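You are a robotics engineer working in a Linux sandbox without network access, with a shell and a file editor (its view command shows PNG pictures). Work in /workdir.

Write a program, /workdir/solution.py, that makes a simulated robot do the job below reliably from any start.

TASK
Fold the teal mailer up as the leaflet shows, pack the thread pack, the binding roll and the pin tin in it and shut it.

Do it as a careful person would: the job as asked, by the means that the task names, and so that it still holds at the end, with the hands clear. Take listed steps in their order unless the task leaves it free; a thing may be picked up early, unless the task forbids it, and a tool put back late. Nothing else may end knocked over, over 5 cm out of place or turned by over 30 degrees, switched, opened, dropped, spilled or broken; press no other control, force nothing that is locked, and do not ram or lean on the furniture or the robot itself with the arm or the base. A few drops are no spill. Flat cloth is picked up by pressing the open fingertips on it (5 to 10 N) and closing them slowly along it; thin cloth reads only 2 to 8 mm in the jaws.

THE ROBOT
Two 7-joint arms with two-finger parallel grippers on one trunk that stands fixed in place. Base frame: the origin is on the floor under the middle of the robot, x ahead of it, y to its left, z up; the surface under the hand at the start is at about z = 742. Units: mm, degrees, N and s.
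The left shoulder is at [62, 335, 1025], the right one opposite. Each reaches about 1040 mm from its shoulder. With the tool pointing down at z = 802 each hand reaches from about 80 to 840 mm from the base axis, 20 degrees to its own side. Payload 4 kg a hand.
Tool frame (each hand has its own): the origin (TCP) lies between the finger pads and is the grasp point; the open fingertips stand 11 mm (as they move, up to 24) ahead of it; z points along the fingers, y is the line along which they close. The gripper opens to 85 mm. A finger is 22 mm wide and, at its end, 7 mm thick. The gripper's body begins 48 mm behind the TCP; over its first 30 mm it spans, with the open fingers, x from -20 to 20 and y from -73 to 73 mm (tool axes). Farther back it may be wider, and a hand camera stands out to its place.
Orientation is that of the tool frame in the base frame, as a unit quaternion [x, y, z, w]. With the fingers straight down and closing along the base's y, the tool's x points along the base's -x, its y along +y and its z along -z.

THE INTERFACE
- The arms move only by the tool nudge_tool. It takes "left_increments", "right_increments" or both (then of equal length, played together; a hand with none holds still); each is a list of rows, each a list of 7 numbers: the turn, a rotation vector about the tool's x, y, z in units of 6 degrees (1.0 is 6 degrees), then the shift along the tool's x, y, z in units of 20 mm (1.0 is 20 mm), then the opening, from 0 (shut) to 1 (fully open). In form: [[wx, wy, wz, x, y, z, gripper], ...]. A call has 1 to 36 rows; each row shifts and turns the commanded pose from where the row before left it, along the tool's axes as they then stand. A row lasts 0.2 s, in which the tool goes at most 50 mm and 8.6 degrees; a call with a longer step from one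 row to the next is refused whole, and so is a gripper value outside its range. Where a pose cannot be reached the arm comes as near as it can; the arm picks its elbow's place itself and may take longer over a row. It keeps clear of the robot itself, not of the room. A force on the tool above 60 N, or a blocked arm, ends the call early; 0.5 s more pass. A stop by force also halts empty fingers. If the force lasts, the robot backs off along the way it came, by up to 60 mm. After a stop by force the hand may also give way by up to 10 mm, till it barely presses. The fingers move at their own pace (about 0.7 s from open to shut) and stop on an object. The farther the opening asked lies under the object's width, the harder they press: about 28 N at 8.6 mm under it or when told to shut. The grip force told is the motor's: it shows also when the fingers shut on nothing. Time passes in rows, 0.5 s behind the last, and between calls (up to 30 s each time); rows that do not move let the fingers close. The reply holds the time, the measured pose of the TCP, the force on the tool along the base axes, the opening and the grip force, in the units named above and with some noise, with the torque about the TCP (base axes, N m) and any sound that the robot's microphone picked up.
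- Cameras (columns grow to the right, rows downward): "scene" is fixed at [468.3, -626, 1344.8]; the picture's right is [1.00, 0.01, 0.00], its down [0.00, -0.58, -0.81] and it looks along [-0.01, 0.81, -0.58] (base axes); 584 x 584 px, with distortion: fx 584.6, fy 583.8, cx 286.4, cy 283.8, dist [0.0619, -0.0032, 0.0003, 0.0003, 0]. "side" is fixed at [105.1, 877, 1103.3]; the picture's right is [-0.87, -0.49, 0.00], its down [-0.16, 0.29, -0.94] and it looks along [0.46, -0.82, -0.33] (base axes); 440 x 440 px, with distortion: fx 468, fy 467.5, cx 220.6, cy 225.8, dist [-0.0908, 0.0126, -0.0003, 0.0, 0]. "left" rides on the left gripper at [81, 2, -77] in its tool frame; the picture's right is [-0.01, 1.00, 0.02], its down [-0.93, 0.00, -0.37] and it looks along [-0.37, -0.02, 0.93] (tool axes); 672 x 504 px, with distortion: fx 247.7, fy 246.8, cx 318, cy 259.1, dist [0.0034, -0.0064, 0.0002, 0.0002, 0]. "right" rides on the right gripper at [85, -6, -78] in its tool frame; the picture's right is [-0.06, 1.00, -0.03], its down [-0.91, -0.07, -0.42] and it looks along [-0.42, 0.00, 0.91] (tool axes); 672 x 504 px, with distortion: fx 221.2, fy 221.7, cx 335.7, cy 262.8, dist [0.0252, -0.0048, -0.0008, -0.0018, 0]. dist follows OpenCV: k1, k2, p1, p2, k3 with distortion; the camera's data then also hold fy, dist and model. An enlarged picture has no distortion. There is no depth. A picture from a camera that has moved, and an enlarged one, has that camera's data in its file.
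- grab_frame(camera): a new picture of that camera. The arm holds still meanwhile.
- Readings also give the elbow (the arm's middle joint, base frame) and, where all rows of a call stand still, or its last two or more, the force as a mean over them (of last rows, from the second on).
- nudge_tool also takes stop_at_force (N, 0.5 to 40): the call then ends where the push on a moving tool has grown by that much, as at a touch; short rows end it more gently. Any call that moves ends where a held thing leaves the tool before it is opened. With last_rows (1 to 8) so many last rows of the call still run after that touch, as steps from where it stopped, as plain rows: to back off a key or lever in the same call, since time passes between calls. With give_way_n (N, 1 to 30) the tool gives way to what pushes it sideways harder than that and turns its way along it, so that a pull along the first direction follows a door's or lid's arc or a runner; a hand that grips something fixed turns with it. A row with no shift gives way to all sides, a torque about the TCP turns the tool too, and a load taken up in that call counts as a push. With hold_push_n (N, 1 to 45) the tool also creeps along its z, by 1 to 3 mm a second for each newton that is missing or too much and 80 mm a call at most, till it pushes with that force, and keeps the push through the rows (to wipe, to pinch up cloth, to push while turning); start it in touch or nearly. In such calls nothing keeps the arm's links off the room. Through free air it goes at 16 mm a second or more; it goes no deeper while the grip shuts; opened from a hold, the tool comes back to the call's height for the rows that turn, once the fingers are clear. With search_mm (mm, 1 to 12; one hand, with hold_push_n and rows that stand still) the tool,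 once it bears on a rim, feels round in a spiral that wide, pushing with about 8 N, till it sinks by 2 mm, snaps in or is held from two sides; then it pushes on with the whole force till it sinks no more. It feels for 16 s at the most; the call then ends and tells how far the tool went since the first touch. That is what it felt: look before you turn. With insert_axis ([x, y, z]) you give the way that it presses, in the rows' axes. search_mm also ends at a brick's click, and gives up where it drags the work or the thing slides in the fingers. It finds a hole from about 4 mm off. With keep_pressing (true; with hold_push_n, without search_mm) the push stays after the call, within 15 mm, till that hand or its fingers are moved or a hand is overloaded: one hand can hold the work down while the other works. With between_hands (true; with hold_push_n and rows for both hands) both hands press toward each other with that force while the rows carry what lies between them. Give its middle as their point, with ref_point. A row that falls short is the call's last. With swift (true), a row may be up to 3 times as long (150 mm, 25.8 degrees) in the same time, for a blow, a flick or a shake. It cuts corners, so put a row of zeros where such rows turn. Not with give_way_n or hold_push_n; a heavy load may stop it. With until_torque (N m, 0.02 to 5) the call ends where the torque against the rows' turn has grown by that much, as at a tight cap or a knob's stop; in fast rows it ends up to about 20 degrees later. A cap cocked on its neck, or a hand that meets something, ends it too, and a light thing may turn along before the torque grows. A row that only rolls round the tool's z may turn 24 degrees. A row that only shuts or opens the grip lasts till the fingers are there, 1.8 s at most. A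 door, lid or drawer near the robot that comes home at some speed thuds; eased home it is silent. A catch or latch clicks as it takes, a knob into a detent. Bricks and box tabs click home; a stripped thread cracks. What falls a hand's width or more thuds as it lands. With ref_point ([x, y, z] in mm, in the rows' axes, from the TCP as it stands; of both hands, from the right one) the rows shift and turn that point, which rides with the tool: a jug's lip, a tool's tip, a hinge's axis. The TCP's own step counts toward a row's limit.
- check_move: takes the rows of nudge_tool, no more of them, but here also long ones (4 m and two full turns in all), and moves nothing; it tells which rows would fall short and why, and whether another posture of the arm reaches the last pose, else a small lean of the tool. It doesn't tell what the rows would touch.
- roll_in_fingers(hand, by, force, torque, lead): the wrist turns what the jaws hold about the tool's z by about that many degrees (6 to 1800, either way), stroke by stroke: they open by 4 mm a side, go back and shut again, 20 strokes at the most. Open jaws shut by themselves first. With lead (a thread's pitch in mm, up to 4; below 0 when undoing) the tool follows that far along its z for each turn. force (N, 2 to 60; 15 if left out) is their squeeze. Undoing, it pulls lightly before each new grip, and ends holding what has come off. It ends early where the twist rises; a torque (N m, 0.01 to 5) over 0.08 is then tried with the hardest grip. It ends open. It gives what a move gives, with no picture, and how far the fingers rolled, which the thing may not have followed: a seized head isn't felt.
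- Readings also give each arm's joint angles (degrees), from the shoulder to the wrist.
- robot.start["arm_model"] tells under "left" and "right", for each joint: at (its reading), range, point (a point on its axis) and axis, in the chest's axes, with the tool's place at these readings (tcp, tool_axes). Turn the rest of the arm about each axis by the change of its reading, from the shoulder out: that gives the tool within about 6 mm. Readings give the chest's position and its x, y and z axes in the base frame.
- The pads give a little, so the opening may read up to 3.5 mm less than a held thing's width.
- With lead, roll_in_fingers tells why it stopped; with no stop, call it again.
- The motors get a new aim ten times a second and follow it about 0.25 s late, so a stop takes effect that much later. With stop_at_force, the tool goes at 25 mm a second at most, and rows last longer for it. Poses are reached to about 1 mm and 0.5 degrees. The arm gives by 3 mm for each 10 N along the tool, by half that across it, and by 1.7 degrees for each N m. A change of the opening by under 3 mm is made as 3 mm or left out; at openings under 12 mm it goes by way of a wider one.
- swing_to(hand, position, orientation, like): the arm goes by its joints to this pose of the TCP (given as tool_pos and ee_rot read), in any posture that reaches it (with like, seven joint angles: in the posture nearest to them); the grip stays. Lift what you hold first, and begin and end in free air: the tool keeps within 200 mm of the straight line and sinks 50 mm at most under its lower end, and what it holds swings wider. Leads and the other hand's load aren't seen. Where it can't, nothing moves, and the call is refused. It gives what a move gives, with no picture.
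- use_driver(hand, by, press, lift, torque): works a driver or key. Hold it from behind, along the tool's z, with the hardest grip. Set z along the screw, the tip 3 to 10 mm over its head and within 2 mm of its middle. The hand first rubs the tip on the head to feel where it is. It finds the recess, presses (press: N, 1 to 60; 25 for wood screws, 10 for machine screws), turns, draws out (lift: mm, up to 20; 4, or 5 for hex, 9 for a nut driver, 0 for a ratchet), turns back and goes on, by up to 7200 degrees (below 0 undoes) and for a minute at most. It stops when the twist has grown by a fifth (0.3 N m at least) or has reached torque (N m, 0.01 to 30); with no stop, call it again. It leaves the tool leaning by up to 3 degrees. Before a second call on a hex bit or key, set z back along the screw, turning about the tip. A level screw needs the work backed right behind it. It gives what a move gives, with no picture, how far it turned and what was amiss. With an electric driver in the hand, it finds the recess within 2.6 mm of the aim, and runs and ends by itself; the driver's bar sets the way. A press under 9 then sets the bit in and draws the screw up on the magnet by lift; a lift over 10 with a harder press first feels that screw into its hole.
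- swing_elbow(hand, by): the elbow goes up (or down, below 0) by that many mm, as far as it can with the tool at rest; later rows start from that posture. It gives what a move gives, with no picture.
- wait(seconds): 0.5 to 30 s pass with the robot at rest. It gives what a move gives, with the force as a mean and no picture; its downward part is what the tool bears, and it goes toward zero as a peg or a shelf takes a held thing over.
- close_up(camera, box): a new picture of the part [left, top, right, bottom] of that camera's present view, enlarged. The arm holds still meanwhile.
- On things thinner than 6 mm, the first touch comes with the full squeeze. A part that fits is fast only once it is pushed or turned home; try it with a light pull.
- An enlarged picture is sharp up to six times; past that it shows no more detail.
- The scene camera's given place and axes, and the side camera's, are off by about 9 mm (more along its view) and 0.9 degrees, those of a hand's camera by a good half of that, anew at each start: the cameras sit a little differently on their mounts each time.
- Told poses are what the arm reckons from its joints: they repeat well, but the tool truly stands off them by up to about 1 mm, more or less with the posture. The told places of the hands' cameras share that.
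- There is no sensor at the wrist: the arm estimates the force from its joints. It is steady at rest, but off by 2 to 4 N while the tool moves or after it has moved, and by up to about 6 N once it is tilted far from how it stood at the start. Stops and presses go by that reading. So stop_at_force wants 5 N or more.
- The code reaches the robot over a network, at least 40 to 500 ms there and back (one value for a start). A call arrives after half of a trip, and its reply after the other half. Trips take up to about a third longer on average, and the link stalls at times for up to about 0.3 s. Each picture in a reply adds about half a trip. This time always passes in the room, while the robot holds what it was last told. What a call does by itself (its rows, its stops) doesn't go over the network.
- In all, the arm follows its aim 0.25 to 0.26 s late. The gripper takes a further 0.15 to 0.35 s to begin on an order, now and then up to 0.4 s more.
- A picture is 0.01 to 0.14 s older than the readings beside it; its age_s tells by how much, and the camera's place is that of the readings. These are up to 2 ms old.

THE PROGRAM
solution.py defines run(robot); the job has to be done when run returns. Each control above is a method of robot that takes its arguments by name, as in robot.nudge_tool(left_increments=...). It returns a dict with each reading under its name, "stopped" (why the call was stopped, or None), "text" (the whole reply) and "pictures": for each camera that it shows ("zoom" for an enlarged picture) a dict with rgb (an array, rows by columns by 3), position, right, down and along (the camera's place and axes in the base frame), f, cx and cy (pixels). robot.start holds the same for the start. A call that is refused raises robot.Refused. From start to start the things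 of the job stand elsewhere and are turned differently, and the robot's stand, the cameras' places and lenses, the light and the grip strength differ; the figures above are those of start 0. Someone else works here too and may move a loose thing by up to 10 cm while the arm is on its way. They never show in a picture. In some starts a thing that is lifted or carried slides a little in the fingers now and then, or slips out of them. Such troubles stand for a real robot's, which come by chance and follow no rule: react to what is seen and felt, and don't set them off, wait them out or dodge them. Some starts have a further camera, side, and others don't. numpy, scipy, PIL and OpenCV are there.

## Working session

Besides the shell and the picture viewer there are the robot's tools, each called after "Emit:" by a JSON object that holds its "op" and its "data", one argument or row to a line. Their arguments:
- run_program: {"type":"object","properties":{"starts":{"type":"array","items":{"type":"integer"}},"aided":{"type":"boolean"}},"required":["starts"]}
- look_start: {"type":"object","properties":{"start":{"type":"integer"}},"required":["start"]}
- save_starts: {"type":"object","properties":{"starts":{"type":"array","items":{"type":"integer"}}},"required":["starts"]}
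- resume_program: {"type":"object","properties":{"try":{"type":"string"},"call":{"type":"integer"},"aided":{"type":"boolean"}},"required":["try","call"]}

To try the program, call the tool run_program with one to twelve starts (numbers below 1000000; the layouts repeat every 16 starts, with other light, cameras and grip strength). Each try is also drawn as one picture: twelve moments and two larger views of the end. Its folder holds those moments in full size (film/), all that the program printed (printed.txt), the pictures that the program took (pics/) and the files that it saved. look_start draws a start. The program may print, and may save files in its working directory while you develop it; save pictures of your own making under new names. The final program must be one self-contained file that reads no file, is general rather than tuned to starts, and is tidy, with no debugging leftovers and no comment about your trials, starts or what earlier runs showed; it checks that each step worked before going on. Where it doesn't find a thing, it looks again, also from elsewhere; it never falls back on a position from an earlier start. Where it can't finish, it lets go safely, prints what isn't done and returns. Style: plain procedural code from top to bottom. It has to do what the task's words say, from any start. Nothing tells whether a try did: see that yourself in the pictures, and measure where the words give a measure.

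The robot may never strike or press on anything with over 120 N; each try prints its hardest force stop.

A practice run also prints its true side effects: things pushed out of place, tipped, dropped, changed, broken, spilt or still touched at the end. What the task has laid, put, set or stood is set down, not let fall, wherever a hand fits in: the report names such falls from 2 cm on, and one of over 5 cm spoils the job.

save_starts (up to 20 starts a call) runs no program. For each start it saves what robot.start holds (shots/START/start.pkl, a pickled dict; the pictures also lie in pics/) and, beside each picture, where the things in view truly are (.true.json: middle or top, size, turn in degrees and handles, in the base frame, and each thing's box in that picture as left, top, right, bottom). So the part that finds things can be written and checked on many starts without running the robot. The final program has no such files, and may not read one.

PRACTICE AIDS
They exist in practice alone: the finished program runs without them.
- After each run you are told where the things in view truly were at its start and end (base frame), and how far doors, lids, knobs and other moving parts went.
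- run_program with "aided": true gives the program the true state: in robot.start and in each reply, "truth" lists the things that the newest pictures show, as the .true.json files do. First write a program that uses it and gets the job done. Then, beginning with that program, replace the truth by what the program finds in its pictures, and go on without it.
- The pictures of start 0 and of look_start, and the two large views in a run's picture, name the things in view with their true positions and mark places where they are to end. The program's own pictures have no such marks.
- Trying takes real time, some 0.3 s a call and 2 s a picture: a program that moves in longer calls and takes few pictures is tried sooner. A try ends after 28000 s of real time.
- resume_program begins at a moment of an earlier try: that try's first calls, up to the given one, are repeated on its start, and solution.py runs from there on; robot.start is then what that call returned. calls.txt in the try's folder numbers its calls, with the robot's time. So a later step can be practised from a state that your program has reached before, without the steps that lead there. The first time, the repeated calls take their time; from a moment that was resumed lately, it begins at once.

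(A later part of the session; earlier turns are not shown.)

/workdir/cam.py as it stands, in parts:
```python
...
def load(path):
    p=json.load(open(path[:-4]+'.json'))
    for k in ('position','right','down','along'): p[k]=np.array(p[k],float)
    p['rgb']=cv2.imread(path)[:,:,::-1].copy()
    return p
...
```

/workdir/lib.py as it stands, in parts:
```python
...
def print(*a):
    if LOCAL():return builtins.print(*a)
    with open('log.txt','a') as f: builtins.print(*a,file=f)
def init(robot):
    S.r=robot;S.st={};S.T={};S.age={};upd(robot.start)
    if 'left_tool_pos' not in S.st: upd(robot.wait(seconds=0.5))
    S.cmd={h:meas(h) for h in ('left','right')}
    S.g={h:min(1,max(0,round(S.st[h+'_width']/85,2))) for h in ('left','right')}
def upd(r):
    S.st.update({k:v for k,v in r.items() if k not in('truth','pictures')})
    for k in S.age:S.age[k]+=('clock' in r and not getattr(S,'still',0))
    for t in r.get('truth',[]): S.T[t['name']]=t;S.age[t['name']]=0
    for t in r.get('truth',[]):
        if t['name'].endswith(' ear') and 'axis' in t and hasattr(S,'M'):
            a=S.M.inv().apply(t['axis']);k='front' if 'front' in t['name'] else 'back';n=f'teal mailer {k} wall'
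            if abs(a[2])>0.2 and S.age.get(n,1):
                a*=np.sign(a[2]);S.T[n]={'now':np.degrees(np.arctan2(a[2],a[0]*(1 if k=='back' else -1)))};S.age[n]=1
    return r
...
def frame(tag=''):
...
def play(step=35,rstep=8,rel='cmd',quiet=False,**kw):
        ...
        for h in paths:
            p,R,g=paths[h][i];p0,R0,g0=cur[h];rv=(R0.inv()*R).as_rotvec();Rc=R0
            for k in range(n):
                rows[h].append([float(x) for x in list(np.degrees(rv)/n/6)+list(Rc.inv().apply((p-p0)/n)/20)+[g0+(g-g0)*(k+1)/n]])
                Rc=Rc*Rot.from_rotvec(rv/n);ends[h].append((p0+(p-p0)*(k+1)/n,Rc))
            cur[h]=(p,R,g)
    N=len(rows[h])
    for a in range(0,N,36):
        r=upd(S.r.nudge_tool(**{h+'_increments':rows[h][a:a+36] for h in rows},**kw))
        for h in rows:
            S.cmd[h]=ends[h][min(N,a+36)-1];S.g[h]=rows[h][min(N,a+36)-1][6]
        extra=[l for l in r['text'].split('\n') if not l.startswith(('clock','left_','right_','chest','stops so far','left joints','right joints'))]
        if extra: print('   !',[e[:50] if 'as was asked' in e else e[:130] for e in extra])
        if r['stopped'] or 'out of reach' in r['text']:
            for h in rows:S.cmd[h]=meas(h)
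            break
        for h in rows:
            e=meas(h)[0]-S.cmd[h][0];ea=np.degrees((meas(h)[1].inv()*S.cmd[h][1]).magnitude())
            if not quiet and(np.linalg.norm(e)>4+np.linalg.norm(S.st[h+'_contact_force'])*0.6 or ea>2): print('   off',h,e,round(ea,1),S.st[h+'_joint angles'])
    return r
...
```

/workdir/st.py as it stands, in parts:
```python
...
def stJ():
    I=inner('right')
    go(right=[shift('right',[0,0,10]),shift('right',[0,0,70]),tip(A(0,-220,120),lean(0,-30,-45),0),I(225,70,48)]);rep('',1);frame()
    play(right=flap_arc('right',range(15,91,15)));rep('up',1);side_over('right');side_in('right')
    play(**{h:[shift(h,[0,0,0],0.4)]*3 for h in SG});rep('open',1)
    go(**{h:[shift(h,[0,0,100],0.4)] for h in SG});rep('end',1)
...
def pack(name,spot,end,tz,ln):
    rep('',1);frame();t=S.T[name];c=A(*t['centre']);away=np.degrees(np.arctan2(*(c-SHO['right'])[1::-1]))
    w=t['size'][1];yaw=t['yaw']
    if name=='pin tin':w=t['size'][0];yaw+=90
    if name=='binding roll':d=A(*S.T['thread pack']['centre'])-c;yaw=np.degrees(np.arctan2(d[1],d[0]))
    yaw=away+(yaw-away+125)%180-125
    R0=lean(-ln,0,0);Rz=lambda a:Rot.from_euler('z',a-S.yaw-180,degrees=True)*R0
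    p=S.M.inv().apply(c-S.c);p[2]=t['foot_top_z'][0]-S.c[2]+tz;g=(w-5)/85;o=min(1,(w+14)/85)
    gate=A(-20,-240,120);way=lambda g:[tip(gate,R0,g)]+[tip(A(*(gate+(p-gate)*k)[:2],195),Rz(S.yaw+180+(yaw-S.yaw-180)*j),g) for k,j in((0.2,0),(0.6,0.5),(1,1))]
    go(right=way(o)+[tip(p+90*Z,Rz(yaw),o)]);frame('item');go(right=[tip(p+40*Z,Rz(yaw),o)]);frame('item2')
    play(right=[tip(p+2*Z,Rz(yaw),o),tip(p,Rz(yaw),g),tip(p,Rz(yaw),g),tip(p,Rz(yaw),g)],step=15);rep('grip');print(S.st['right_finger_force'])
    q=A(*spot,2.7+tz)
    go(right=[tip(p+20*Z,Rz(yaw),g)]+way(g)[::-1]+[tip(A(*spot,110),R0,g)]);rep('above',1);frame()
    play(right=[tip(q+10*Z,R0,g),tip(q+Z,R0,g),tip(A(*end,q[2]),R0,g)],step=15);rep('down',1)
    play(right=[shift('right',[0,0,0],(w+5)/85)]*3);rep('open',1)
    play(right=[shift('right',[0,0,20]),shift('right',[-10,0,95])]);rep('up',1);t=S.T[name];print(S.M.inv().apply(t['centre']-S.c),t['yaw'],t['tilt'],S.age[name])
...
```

```bash
cd /workdir; for s in 5 14 2 11 6; do echo "### $s"; grep -E -A1 '^ +(!|off|resync)|FAILED' runs/028_start$s/log.txt | grep -v '^--' | sed 's/hand out of reach, approached as far as the arm can/OOR/' | cut -c1-150 | head -24; done; head -16 runs/028_start5/log.txt
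```

```text
### 5
   ! ['right OOR: row 2 (row 2: the arm would meet the other arm; short by 30.0 mm and 1.']
   ! ['right OOR: row 1 (row 1: the arm would meet the other arm; short by 30.0 mm and 1.']
lifted t28 r[-69,-101,169] f[2,0,1] w51 |
   ! ['right OOR: row 1 (row 1: the arm would meet the other arm; short by 28.0 mm and 1.']
 t30 r[-69,-101,169] f[2,0,1] w51 |
   ! ['right OOR: row 1 (row 1: the arm would meet the other arm; short by 30.0 mm and 1.']
up t32 r[-69,-101,168] f[1,1,1] w47 |
   ! ['right OOR: row 1 (row 1: the arm would meet the other arm; short by 28.0 mm and 1.']
 t35 r[-68,-101,166] f[3,1,1] w25 |
   ! ['right OOR: row 1 (row 1: the arm would meet the other arm; short by 26.0 mm and 1.']
peak t44 r[-70,-98,162] f[2,-1,1] w28 |
   ! ['right OOR: row 1 (row 1: the arm would meet the other arm; short by 35.0 mm and 1.']
rest t46 r[-69,-99,162] f[3,0,2] w34 |
FAILED
### 14
   ! ['left OOR: row 16 (row 16: joint 4, 7 at its end (1 is at the shoulder); short by 7']
up t114 l[62,112,120] f[-0,-4,-0] w52 | B=68 lid=9 lw=26
   ! ['left OOR: row 1 (row 1: joint 4, 7 at its end (1 is at the shoulder); short by 17.']
rest t117 l[61,112,121] f[-1,-3,-0] w52 |
   ! ['left OOR: row 1 (row 1: joint 4, 7 at its end (1 is at the shoulder); short by 3.0']
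over t136 l[143,107,114] f[-4,-4,2] w52 |
   ! ['left OOR: row 1 (row 1: joint 4, 7 at its end (1 is at the shoulder); short by 29.']
rest t139 l[142,107,114] f[-3,-4,1] w52 |
   ! ['left OOR: row 21 (row 21: joint 4, 5 at its end (1 is at the shoulder); short by 3']
   ! ['left OOR: row 1 (row 1: joint 4, 5 at its end (1 is at the shoulder); short by 25.']
ear0 t168 l[180,251,101] f[-3,-2,1] w0 |
   ! ['left OOR: row 1 (row 1: joint 4, 5 at its end (1 is at the shoulder); short by 29.']
peak t170 l[180,250,101] f[-3,-2,1] w0 |
   ! ['left OOR: row 1 (row 1: joint 4, 5 at its end (1 is at the shoulder); short by 31.']
rest t173 l[179,250,101] f[-5,-3,2] w0 |
   ! ['left OOR: row 1 (row 1: joint 4, 5 at its end (1 is at the shoulder); short by 32.']
ear0 t174 l[180,250,101] f[-4,-3,2] w0 |
   ! ['left OOR: row 1 (row 1: joint 4, 5 at its end (1 is at the shoulder); short by 33.']
peak t177 l[180,250,101] f[-4,-3,2] w0 |
   ! ['left OOR: row 1 (row 1: joint 4, 5 at its end (1 is at the shoulder); short by 31.']
rest t180 l[179,249,100] f[-4,-2,1] w0 |
FAILED
### 2
   ! ['right OOR: row 2 (row 2: joint 7 at its end (1 is at the shoulder); short by 4.0 m']
ear0 t198 r[58,-184,101] f[-1,1,1] w0 |
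   ! ['right OOR: row 3 (row 3: joint 7 at its end (1 is at the shoulder); short by 23.0 ']
peak t202 r[79,-149,37] f[2,-3,5] w0 | B=69
   off right [-3.4  1.6 -4.4] 0.6 [0.8, 103.4, -138.8, 50.4, 87.9, 98.2, 158.0]
rest t206 r[8,-181,96] f[-0,1,0] w0 | B=79 rbe=45 x=532 y=235 yaw=-56
   off right [-3.5  1.2 -4.4] 0.5 [-8.2, 111.5, -117.5, 74.6, 76.7, 85.5, 145.1]
ear0 t209 r[-100,-116,10] f[0,1,1] w0 |
   off right [-2.9  2.1 -4.8] 0.5 [-0.5, 97.4, -122.7, 42.9, 71.5, 97.5, 160.7]
rest t218 r[-12,-182,95] f[-1,2,1] w0 | F=74 rfe=58
   ! ['stopped in row 4 (left hand): the held thing left the tool; the commanded pose is now the measured one']
  joints [-11.7, 30.4, 11.8, 123.4, -42.3, 32.2, -58.2] [-0.4, 97.4, -122.7, 42.8, 71.5, 97.5, 160.7]
FAILED
### 11
   ! ['right OOR: row 7 (row 7: joint 4 at its end (1 is at the shoulder); short by 3.0 m']
   off right [ 4.4 -2.5  9.1] 2.4 [-19.7, 58.8, -45.9, 128.5, 20.1, -15.9, 147.9]
ear0 t198 r[103,-121,23] f[4,-7,22] w0 |
   ! ['right OOR: row 9 (row 9: joint 4, 7 at its end (1 is at the shoulder); short by 11']
rest t208 r[14,-155,51] f[2,-0,-2] w0 | rbe=79
   ! ['right OOR: row 1 (row 1: joint 4, 7 at its end (1 is at the shoulder); short by 21']
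ear0 t209 r[6,-154,54] f[2,-1,-2] w0 |
   ! ['right OOR: row 1 (row 1: joint 4, 7 at its end (1 is at the shoulder); short by 13']
peak t212 r[-12,-150,46] f[2,-2,-2] w0 |
FAILED
### 6
   ! ['stopped in row 3 (left hand): the held thing left the tool; the commanded pose is now the measured one']
drag t272 l[-3,96,16] f[-1,2,2] w11 | y=246
   resync right [-0.7  3.   5.5]
 t281 r[-3,-225,70] f[-0,-1,-0] w0 | ro=12
FAILED
== stA
swing right [-0.3  0.3 -0.4] [48.1, 46.1, -9.2, 55.2, 6.7, 79.4, 29.2] None
swing left [0.2 0.3 0.1] [0.3, 49.7, 5.2, 52.8, -0.2, 102.4, 9.4] None
  joints [0.3, 49.7, 5.2, 52.8, -0.2, 102.4, 9.4] [48.1, 46.0, -9.2, 55.2, 6.6, 79.4, 29.3]
== stB
hold t22 l[14,-25,8] f[-2,2,31] w86 | x=504 y=264 yaw=-95
   ! ['right hand out of reach, approached as far as the arm can: row 2 (row 2: the arm would meet the other arm; short by 30.0 mm and 1.']
   ! ['right hand out of reach, approached as far as the arm can: row 1 (row 1: the arm would meet the other arm; short by 30.0 mm and 1.']
lifted t28 r[-69,-101,169] f[2,0,1] w51 |
   ! ['right hand out of reach, approached as far as the arm can: row 1 (row 1: the arm would meet the other arm; short by 28.0 mm and 1.']
 t30 r[-69,-101,169] f[2,0,1] w51 |
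   ! ['right hand out of reach, approached as far as the arm can: row 1 (row 1: the arm would meet the other arm; short by 30.0 mm and 1.']
up t32 r[-69,-101,168] f[1,1,1] w47 |
   ! ['right hand out of reach, approached as far as the arm can: row 1 (row 1: the arm would meet the other arm; short by 28.0 mm and 1.']
 t35 r[-68,-101,166] f[3,1,1] w25 |
hold t41 l[115,-25,6] f[-5,1,21] w86 |
```

```bash
cd /workdir
python3 - <<'E'
import pickle,numpy as np
np.set_printoptions(precision=2,suppress=True,linewidth=200)
s=pickle.load(open('shots/0/start.pkl','rb'))
m=s['arm_model'];print(m.keys(),m['left'].keys());
for j in m['left']['joints']:print(j)
print({k:v for k,v in m['left'].items() if k!='joints'})
for i in range(16):
    s=pickle.load(open(f'shots/{i}/start.pkl','rb'));print(i,np.round(s['left_tool_pos']),np.round(s['left_joint angles']),np.round(s['right_tool_pos']),np.round(s['right_joint angles']))
E
grep -A40 '== stI' runs/028_start6/log.txt | cut -c1-150
```

```text
dict_keys(['left', 'right']) dict_keys(['at', 'range', 'point', 'axis', 'slides', 'tcp', 'tool_axes'])
== stI
grip t199 l[-57,26,38] f[-3,3,5] w3 | F=90 x=355 y=245
rolled t203 l[-59,30,50] f[0,3,3] w3 r[-2,-235,8] f[1,-1,-2] w0 | F=87 lo=6 y=247 tilt=6
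down t207 l[-58,26,38] f[-4,4,8] w3 | F=90 B=69 lo=1 ro=10 rt=6 ri=5 tilt=0
up t211 r[-3,-107,101] f[1,-2,-1] w0 | rfe=89 rbe=88 ro=85
rest t216 r[-3,-205,115] f[1,-2,-1] w0 | rfe=85 rbe=76 ro=41 rt=1 ri=1
 t224 r[-59,-150,130] f[1,-1,-2] w59 | F=74 rfe=76
grip t231 r[-59,-50,37] f[-0,-0,-0] w3 | F=90 rfe=85 ro=37 y=244
rolled t235 l[-2,235,8] f[-2,3,4] w0 r[-59,-55,48] f[0,-1,0] w3 | F=87 rfe=81 y=242 tilt=6
down t239 r[-59,-51,37] f[-0,-2,1] w3 | F=90 rfe=85 lo=10 lt=5 li=4 tilt=0
up t243 l[-3,107,100] f[-1,3,3] w0 | lfe=89 lbe=87 lo=84 lt=8 li=7
over t246 l[-3,88,69] f[-1,1,5] w45 | lbe=99 lo=90 lt=53 li=25 x=357
 t249 r[1,-101,86] f[-1,-2,-2] w85 | F=82 rfe=76
on t251 r[4,-100,62] f[0,-1,7] w86 |
ears t260 r[0,-99,55] f[-1,-1,9] w49 | F=92 B=87 lbe=90 rbe=78 lt=57 li=24 ro=0
in t263 l[-4,84,16] f[-3,0,4] w34 | lo=89 lt=98 li=56 ro=5
15 t267 l[-3,91,13] f[-0,-1,6] w17 | lt=75 li=97 y=244
10 t270 l[-3,95,14] f[-3,0,2] w12 | rbe=76 lt=70 li=108
   ! ['stopped in row 3 (left hand): the held thing left the tool; the commanded pose is now the measured one']
drag t272 l[-3,96,16] f[-1,2,2] w11 | y=246
shut t275 l[-3,95,9] f[-3,3,5] w9 | F=90 li=110 ro=10 y=244
  joints [18.2, 33.5, 26.8, 137.7, -52.3, 18.3, -129.3] [39.8, 50.9, -29.7, 80.5, 25.6, 53.0, 19.8]
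== stJ
   resync right [-0.7  3.   5.5]
 t281 r[-3,-225,70] f[-0,-1,-0] w0 | ro=12
up t287 r[-3,-106,99] f[0,-3,1] w0 | lt=71
over t289 r[-3,-88,68] f[1,-0,0] w44 | ro=14
in t292 r[-2,-85,16] f[-1,1,0] w34 | rfe=85 rbe=74
15 t295 r[-3,-92,12] f[-1,-0,-1] w15 | rfe=86 rbe=72
10 t298 r[-3,-95,14] f[0,1,-1] w10 |
drag t300 r[-3,-99,6] f[1,1,0] w10 | rfe=82
shut t303 r[-3,-95,8] f[3,0,-1] w3 | rfe=90
open t306 l[-3,95,9] f[-2,4,2] w34 r[-3,-95,9] f[3,1,-1] w34 | F=89 B=83 rfe=76 lt=73 li=106
end t309 l[-3,95,109] f[-1,4,0] w34 r[-3,-94,108] f[0,1,-1] w34 | lid=-1
  joints [40.4, 19.2, 53.1, 132.1, -25.0, 38.8, -153.3] [33.9, 54.3, -50.9, 74.3, 42.2, 70.6, 98.2]
FAILEDTraceback (most recent call last):
  File "<stdin>", line 5, in <module>
KeyError: 'joints'
```

```bash
cd /workdir; python3 - <<'E'
import pickle,numpy as np
np.set_printoptions(precision=2,suppress=True,linewidth=200)
s=pickle.load(open('shots/0/start.pkl','rb'))
m=s['arm_model']
for k,v in m['left'].items():print(k,v)
for i in range(16):
    s=pickle.load(open(f'shots/{i}/start.pkl','rb'));f=lambda k:' '.join(f'{x:.0f}' for x in s[k]);print(i,f('left_tool_pos'),'|',f('left_joint angles'),'||',f('right_tool_pos'),'|',f('right_joint angles'))
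E
```

```text
at [24.88, 41.21, 64.66, 74.36, -36.64, 86.03, -144.12]
range [[-175.0, 175.0], [-126.0, 126.0], [-175.0, 175.0], [2.0, 145.0], [-175.0, 175.0], [-117.0, 117.0], [-175.0, 175.0]]
point [[60.0, 330.0, -128.4], [62.3, 334.9, 0.0], [190.7, 282.3, 158.3], [319.2, 219.7, 312.7], [490.5, 337.2, 294.6], [576.3, 399.0, 287.4], [576.4, 398.9, 119.9]]
axis [[0.0, 0.0, -1.0], [0.4207, 0.9072, 0.0], [0.5977, -0.2772, 0.7523], [-0.4368, 0.6743, 0.5954], [0.8086, 0.5844, -0.0687], [-0.5858, 0.8105, 0.0001], [0.0004, 0.0004, -1.0]]
slides [False, False, False, False, False, False, False]
tcp [576.5, 399.0, -22.1]
tool_axes [[-1.0, 0.0004, -0.0004], [0.0004, 1.0, 0.0004], [0.0004, 0.0004, -1.0]]
0 577 399 1003 | 25 41 65 74 -37 86 -144 || 510 -189 1048 | -14 32 -56 76 26 85 141
1 427 170 1056 | 2 15 -28 89 7 78 149 || 424 -176 1073 | -16 19 -54 87 15 82 142
2 490 236 991 | -24 32 -59 90 28 74 142 || 516 -169 1027 | -6 31 -44 77 21 80 143
3 451 90 1044 | 18 22 -20 80 8 79 142 || 534 -432 1028 | 23 34 64 79 -30 85 -141
4 489 237 1022 | -19 26 -48 86 20 76 150 || 436 -147 1054 | -4 20 -43 86 14 79 141
5 517 269 1039 | -32 45 -84 79 45 93 134 || 494 -226 1032 | -24 32 -62 84 28 81 142
6 473 269 1072 | 138 -45 80 86 45 99 128 || 451 -93 1042 | 10 24 -32 80 13 79 137
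7 424 179 1075 | 2 13 -27 88 6 80 151 || 514 -175 1006 | -8 32 -46 80 23 77 142
8 496 221 996 | -16 29 -46 88 21 73 147 || 514 -177 1010 | -8 31 -44 80 22 77 143
9 538 76 1015 | 16 35 -23 66 13 82 143 || 464 -284 1011 | -42 42 -87 94 42 85 131
10 508 194 1024 | -12 30 -49 80 23 79 144 || 502 -208 1053 | -16 29 -52 78 23 84 145
11 529 124 990 | 4 34 -34 76 19 76 142 || 472 -270 1032 | -38 38 -82 89 37 86 135
12 489 238 982 | -19 28 -47 92 22 70 148 || 422 -183 1087 | -18 18 -54 86 14 84 144
13 464 284 1048 | 135 -47 80 92 46 96 127 || 527 -133 983 | 3 34 -35 78 19 74 142
14 455 70 1088 | 21 24 -20 70 8 87 140 || 545 -436 1020 | 22 36 63 78 -32 85 -141
15 432 157 1053 | 2 17 -31 88 9 78 146 || 486 -244 1009 | -30 35 -70 89 34 79 137
```

```bash
cd /workdir; cat > kin.py <<'E'
import numpy as np,pickle
from scipy.spatial.transform import Rotation as Rot
M=pickle.load(open('/workdir/shots/0/start.pkl','rb'))['arm_model']
def rod(a,t):
    K=np.array([[0,-a[2],a[1]],[a[2],0,-a[0]],[-a[1],a[0],0]]);return np.eye(3)+np.sin(t)*K+(1-np.cos(t))*K@K
def fk(h,q):
    m=M[h];R=np.eye(3);t=np.array([0,0,1024.8]);P=[];X=[]
    for p,a,q0,qq in zip(np.array(m['point']),np.array(m['axis']),m['at'],q):
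        P.append(R@p+t);X.append(R@a);Q=rod(a/np.linalg.norm(a),np.radians(qq-q0));t=t+R@(p-Q@p);R=R@Q
    return np.array(P),np.array(X),R@m['tcp']+t,R@np.array(m['tool_axes']).T
def swivel(h,q):
    P=fk(h,q)[0];d=P[5]-P[1];d/=np.linalg.norm(d);l=np.cross([0,0,1],d);l/=np.linalg.norm(l);u=np.cross(d,l);e=P[3]-P[1]
    return np.degrees(np.arctan2(e@l*(1 if h=='left' else -1),e@u))
def chain(h,q):
    P,X,t,R=fk(h,q);k=np.linspace(0,1,12)[:,None];N=[P[1],P[3],P[5],t-40*R[:,2]]
    return np.vstack([a+(b-a)*k for a,b in zip(N,N[1:])])
def gap(ql,qr):
    D=np.linalg.norm(chain('left',ql)[:,None]-chain('right',qr),axis=2);i=np.unravel_index(D.argmin(),D.shape);return D.min(),i[0]/12,i[1]/12
if __name__=='__main__':
    import glob,sys
    for f in sorted(glob.glob(sys.argv[1]+'/rec*.pkl')):
        r=pickle.load(open(f,'rb'));q={h:r['st'][h+'_joint angles'] for h in M}
        print(f[-6:-4],r['tag'],*[f"{h[0]} sw{swivel(h,q[h]):.0f} "+' '.join(f'{x:.0f}' for x in q[h])+' |' for h in q],'gap %.0f %.1f %.1f'%gap(*q.values()))
E
python3 kin.py runs/028_start5; python3 kin.py runs/028_start6; python3 kin.py runs/028_start2 | tail -9
```

```text
01 start  l sw58 -32 45 -84 79 45 93 134 | r sw34 -24 32 -62 84 28 81 142 | gap 496 2.9 2.9
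02 stA  l sw-3 0 50 5 53 -0 102 9 | r sw8 48 46 -9 55 7 79 29 | gap 188 1.2 1.9
03 stB  l sw4 8 64 -3 62 -0 85 -5 | r sw8 48 46 -9 55 7 79 29 | gap 127 1.1 2.2
04 stB  l sw4 8 64 -3 62 -0 85 -5 | r sw30 40 52 -36 55 29 80 16 | gap 111 0.9 2.1
05 stB  l sw5 8 63 -5 62 1 87 -6 | r sw30 40 52 -36 55 29 80 15 | gap 117 1.1 2.2
06 stB  l sw5 8 63 -4 58 2 74 -6 | r sw30 40 52 -36 55 29 80 15 | gap 115 1.1 2.2
07 stB fail l sw5 8 63 -4 58 2 74 -6 | r sw30 40 52 -36 55 29 79 15 | gap 113 1.1 2.1
01 start  l sw66 138 -45 80 86 45 99 128 | r sw16 10 24 -32 80 13 79 137 | gap 362 2.1 1.9
02 stA  l sw-2 -1 28 4 96 -2 81 0 | r sw14 48 34 -23 82 14 67 24 | gap 247 0.7 1.9
03 stB  l sw1 11 52 -0 99 -10 60 -10 | r sw14 48 34 -23 82 14 67 24 | gap 170 0.8 2.1
04 stB  l sw1 11 52 -0 99 -10 60 -10 | r sw13 65 52 -15 81 24 48 6 | gap 123 0.4 1.9
05 stB  l sw1 10 50 -0 99 -10 63 -10 | r sw13 64 51 -15 80 23 50 7 | gap 119 0.4 1.9
06 stB  l sw-1 12 48 2 96 -7 49 -11 | r sw13 64 51 -15 80 23 50 7 | gap 120 0.4 1.9
07 stC  l sw-1 12 42 2 95 -7 58 -11 | r sw14 61 48 -17 75 21 59 12 | gap 110 0.5 1.9
08 stD  l sw19 -47 66 -20 87 -34 65 53 | r sw26 55 60 -29 76 51 53 83 | gap 230 0.1 1.9
09 stD  l sw26 -54 62 -28 92 -28 64 76 | r sw32 -1 43 -49 120 5 10 56 | gap 414 2.9 2.9
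10 stD  l sw26 -54 62 -28 92 -28 64 76 | r sw33 4 56 -40 119 10 -1 60 | gap 410 2.9 2.9
11 stE  l sw8 -10 52 -8 76 -9 67 4 | r sw33 4 57 -40 118 11 -1 60 | gap 363 2.9 2.9
12 stG  l sw-19 -29 52 26 90 -49 89 -108 | r sw33 4 57 -40 118 11 -1 60 | gap 494 2.9 2.9
13 stH  l sw-1 -32 38 4 130 -39 24 -23 | r sw54 -20 62 -65 123 58 8 110 | gap 461 2.9 2.9
14 stI  l sw-3 20 6 25 139 -5 35 -85 | r sw59 -19 66 -69 120 59 14 107 | gap 340 2.9 2.9
15 stI  l sw-3 23 24 10 143 -18 14 -90 | r sw57 -27 65 -66 126 64 9 110 | gap 318 2.8 2.9
16 stI  l sw-12 -33 33 23 114 -35 64 -46 | r sw21 40 38 -32 91 23 57 16 | gap 343 0.3 2.2
17 stI  l sw-24 -37 51 33 102 -42 88 -91 | r sw23 51 54 -28 76 27 56 11 | gap 263 0.3 1.9
18 stJ  l sw-14 18 34 27 138 -52 18 -129 | r sw52 -22 64 -60 125 64 4 109 | gap 367 2.8 2.9
19 stJ fail l sw-17 40 19 53 132 -25 39 -153 | r sw41 34 54 -51 74 42 71 98 | gap 183 1.8 1.9
06 stB  l sw-4 8 61 6 60 -13 72 -27 | r sw35 31 57 -41 77 45 57 36 | gap 198 1.2 1.9
07 stC  l sw-4 8 58 6 56 -13 79 -28 | r sw37 31 55 -45 67 42 67 42 | gap 169 1.2 2.0
08 stD  l sw22 -48 64 -24 90 -50 50 48 | r sw48 29 68 -52 69 67 58 120 | gap 263 2.9 2.9
09 stD  l sw27 -52 60 -30 94 -44 48 71 | r sw58 -3 71 -62 56 23 72 81 | gap 412 2.9 2.9
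10 stD  l sw27 -52 60 -30 94 -44 48 71 | r sw60 -1 80 -60 51 27 67 85 | gap 408 2.9 2.9
11 stE  l sw1 -10 64 0 45 -19 81 -12 | r sw60 -1 81 -60 50 27 68 86 | gap 364 2.9 2.9
12 stG  l sw-16 -27 46 24 99 -64 78 -122 | r sw60 -1 81 -60 51 27 68 86 | gap 495 2.9 2.9
13 stH  l sw-3 -15 37 6 125 -49 24 -51 | r sw83 -6 85 -84 44 35 82 174 | gap 461 2.9 2.9
14 stH fail l sw-5 -12 30 12 123 -42 32 -58 | r sw123 -0 97 -123 43 72 97 161 | gap 441 2.9 2.9
```

```bash
cd /workdir; cat > dry.py <<'E'
"""kinematics-only stand-in for the robot"""
import numpy as np,pickle
from scipy.spatial.transform import Rotation as Rot
from kin import *
RG=np.array(M['left']['range'])
W=np.ones(7)
def ik(h,q,p,R,it=30):
    q=np.array(q,float)
    for i in range(it):
        P,X,t,Q=fk(h,q);e=np.r_[(p-t)/1000,Rot.from_matrix(R@Q.T).as_rotvec()*0.3]
        if np.linalg.norm(e)<2e-4:break
        J=np.vstack([np.cross(X,t-P).T/1000,X.T*0.3]);w=W.copy()
        for k in range(3):
            dq=np.degrees(w*(J.T@np.linalg.solve(J*w@J.T+1e-4*np.eye(6),e)));bad=((q<=RG[:,0])&(dq<0))|((q>=RG[:,1])&(dq>0))
            if not bad.any():break
            w[bad]=0
        q=np.clip(q+dq*min(1,8/abs(dq).max()),RG[:,0],RG[:,1])
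    return q,np.linalg.norm(e)*1000
class Refused(Exception):pass
class Sim:
    Refused=Refused
    def __init__(s,c,yaw,things=()):
        st=pickle.load(open('/workdir/shots/4/start.pkl','rb'));s.q={h:np.array(st[h+'_joint angles']) for h in M};s.c=np.array(c,float);s.yaw=yaw;s.things=list(things)
        s.cmd={h:[fk(h,s.q[h])[2],Rot.from_matrix(fk(h,s.q[h])[3]),1] for h in M};s.t=0;s.stage='';s.log={};s.start=s.reply()
    def reply(s):
        r={'clock':s.t,'stopped':None,'pictures':{},'text':'clock'}
        for h in M:
            p,R,g=s.cmd[h];r.update({h+'_tool_pos':p,h+'_ee_rot':R.as_quat(),h+'_width':g*85,h+'_contact_force':[0,0,0],h+'_finger_force':0,h+'_joint angles':s.q[h].round(),h+'_elbow':fk(h,s.q[h])[0][3]})
        r['truth']=[dict(name='teal mailer',centre=list(s.c),yaw=s.yaw-90,foot_top_z=[s.c[2]])]+s.things;return r
    def note(s,k,v):
        L=s.log.setdefault(s.stage,{});L[k]=min(L.get(k,1e9),v)
    def check(s,hs):
        for h in hs:
            s.q[h],e=ik(h,s.q[h],s.cmd[h][0],s.cmd[h][1].as_matrix())
            for j,m in enumerate(np.minimum(s.q[h]-RG[:,0],RG[:,1]-s.q[h])):s.note(f'{h[0]}{j+1}',m-(e if m<0.1 else 0))
            c=chain(h,s.q[h])[12:];s.note(h[0]+'trunk',np.hypot(c[:,0],c[:,1]).min()-130)
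        s.note('gap',gap(*s.q.values())[0]-112)
    def nudge_tool(s,**kw):
        rows={h:kw[h+'_increments'] for h in M if h+'_increments' in kw}
        for i in range(len(next(iter(rows.values())))):
            for h,r in rows.items():s.cmd[h]=[s.cmd[h][0]+s.cmd[h][1].apply(np.array(r[i][3:6])*20),s.cmd[h][1]*Rot.from_rotvec(np.radians(np.array(r[i][:3])*6)),r[i][6]]
            s.check(rows);s.t+=0.2
        s.t+=1;return s.reply()
    def wait(s,seconds):return s.reply()
    def snap(s):pass
    def swing_to(s,hand,position,orientation,like=None):
        s.cmd[hand][:2]=[np.array(position),Rot.from_quat(orientation)];s.q[hand]=ik(hand,like,s.cmd[hand][0],s.cmd[hand][1].as_matrix(),100)[0];return s.reply()
E
cat > /tmp/d.py <<'E'
import sys;sys.path.insert(0,'/workdir')
from dry import *
exec(open('lib.py').read());exec(open('st.py').read())
pr=builtins.print
def print(*a):pass
r=Sim((353,244,733),6);init(r);frame();n=1
def record(tag):
    global n;n+=1
    pr(n,r.stage,*[f"{h[0]} sw{swivel(h,q):.0f} "+' '.join(f'{x:.0f}' for x in q)+' |' for h,q in r.q.items()],'gap %.0f'%gap(*r.q.values())[0])
for f in(stA,frame,stB,stC,stD,stE,stG,stH,stI,stJ,frame):r.stage=f.__name__;f()
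E
time python3 /tmp/d.py
```

```text
2 frame l sw-3 1 28 7 96 -3 82 2 | r sw12 50 34 -19 81 11 67 26 | gap 242
3 stB l sw-1 12 54 2 98 -12 60 -7 | r sw12 50 34 -19 81 11 67 26 | gap 161
4 stB l sw-1 12 54 2 98 -12 60 -7 | r sw10 66 52 -12 81 20 47 9 | gap 117
5 stB l sw-1 12 52 2 98 -12 61 -8 | r sw10 66 51 -12 80 20 49 10 | gap 113
6 stB l sw-3 13 50 5 96 -10 49 -8 | r sw10 66 51 -12 80 20 49 10 | gap 114
7 stC l sw-3 14 44 5 95 -9 57 -9 | r sw11 63 47 -14 75 18 58 14 | gap 104
8 stD l sw16 -46 65 -17 87 -37 67 55 | r sw22 57 60 -25 76 48 50 84 | gap 231
9 stD l sw22 -52 61 -24 92 -32 65 79 | r sw32 -0 43 -48 119 -0 12 62 | gap 413
10 stD l sw22 -52 61 -24 92 -32 65 79 | r sw34 3 59 -40 117 5 -1 68 | gap 412
11 stE l sw1 -7 52 0 77 -16 68 9 | r sw34 3 59 -40 117 5 -1 68 | gap 367
12 stG l sw-25 -26 53 33 92 -52 93 -105 | r sw34 3 59 -40 117 5 -1 68 | gap 499
13 stH l sw-4 -30 41 8 130 -48 25 -13 | r sw55 -20 62 -66 121 50 9 119 | gap 464
14 stI l sw-3 21 6 25 140 -4 35 -88 | r sw61 -19 67 -70 119 54 16 114 | gap 339
15 stI l sw-4 24 24 11 143 -19 14 -92 | r sw60 -28 67 -69 123 57 14 117 | gap 318
16 stI l sw-15 -30 33 28 116 -37 66 -43 | r sw21 39 38 -33 91 23 58 17 | gap 339
17 stI l sw-28 -35 51 38 104 -44 90 -88 | r sw23 51 54 -28 77 27 56 12 | gap 260
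18 stJ l sw-18 23 35 33 138 -58 21 -124 | r sw57 -24 67 -64 123 63 9 112 | gap 367
19 frame l sw-20 45 20 60 133 -28 40 -151 | r sw44 33 55 -54 74 44 72 98 | gap 181
real	0m2.101s
user	0m2.064s
sys	0m0.061s
```

```bash
cd /workdir
python3 - <<'E'
import pickle,glob,cv2,numpy as np
ims=[]
for f in sorted(glob.glob('runs/028_start6/rec*.pkl'))[:18]:
    r=pickle.load(open(f,'rb'))
    if int(f[-6:-4]) in(5,10,15):continue
    for h in('left','right'):
        im=cv2.resize(cv2.imdecode(r['pics'][h]['png'],1)[:,:,::-1],(280,210),interpolation=cv2.INTER_AREA);cv2.putText(im,f[-6:-4]+r['tag']+h[0],(3,14),0,.5,(0,0,255));ims.append(im)
cv2.imwrite('pics/a.jpg',np.vstack([np.hstack(ims[i:i+6]) for i in range(0,30,6)]))
E
```

```text
(no output)
```

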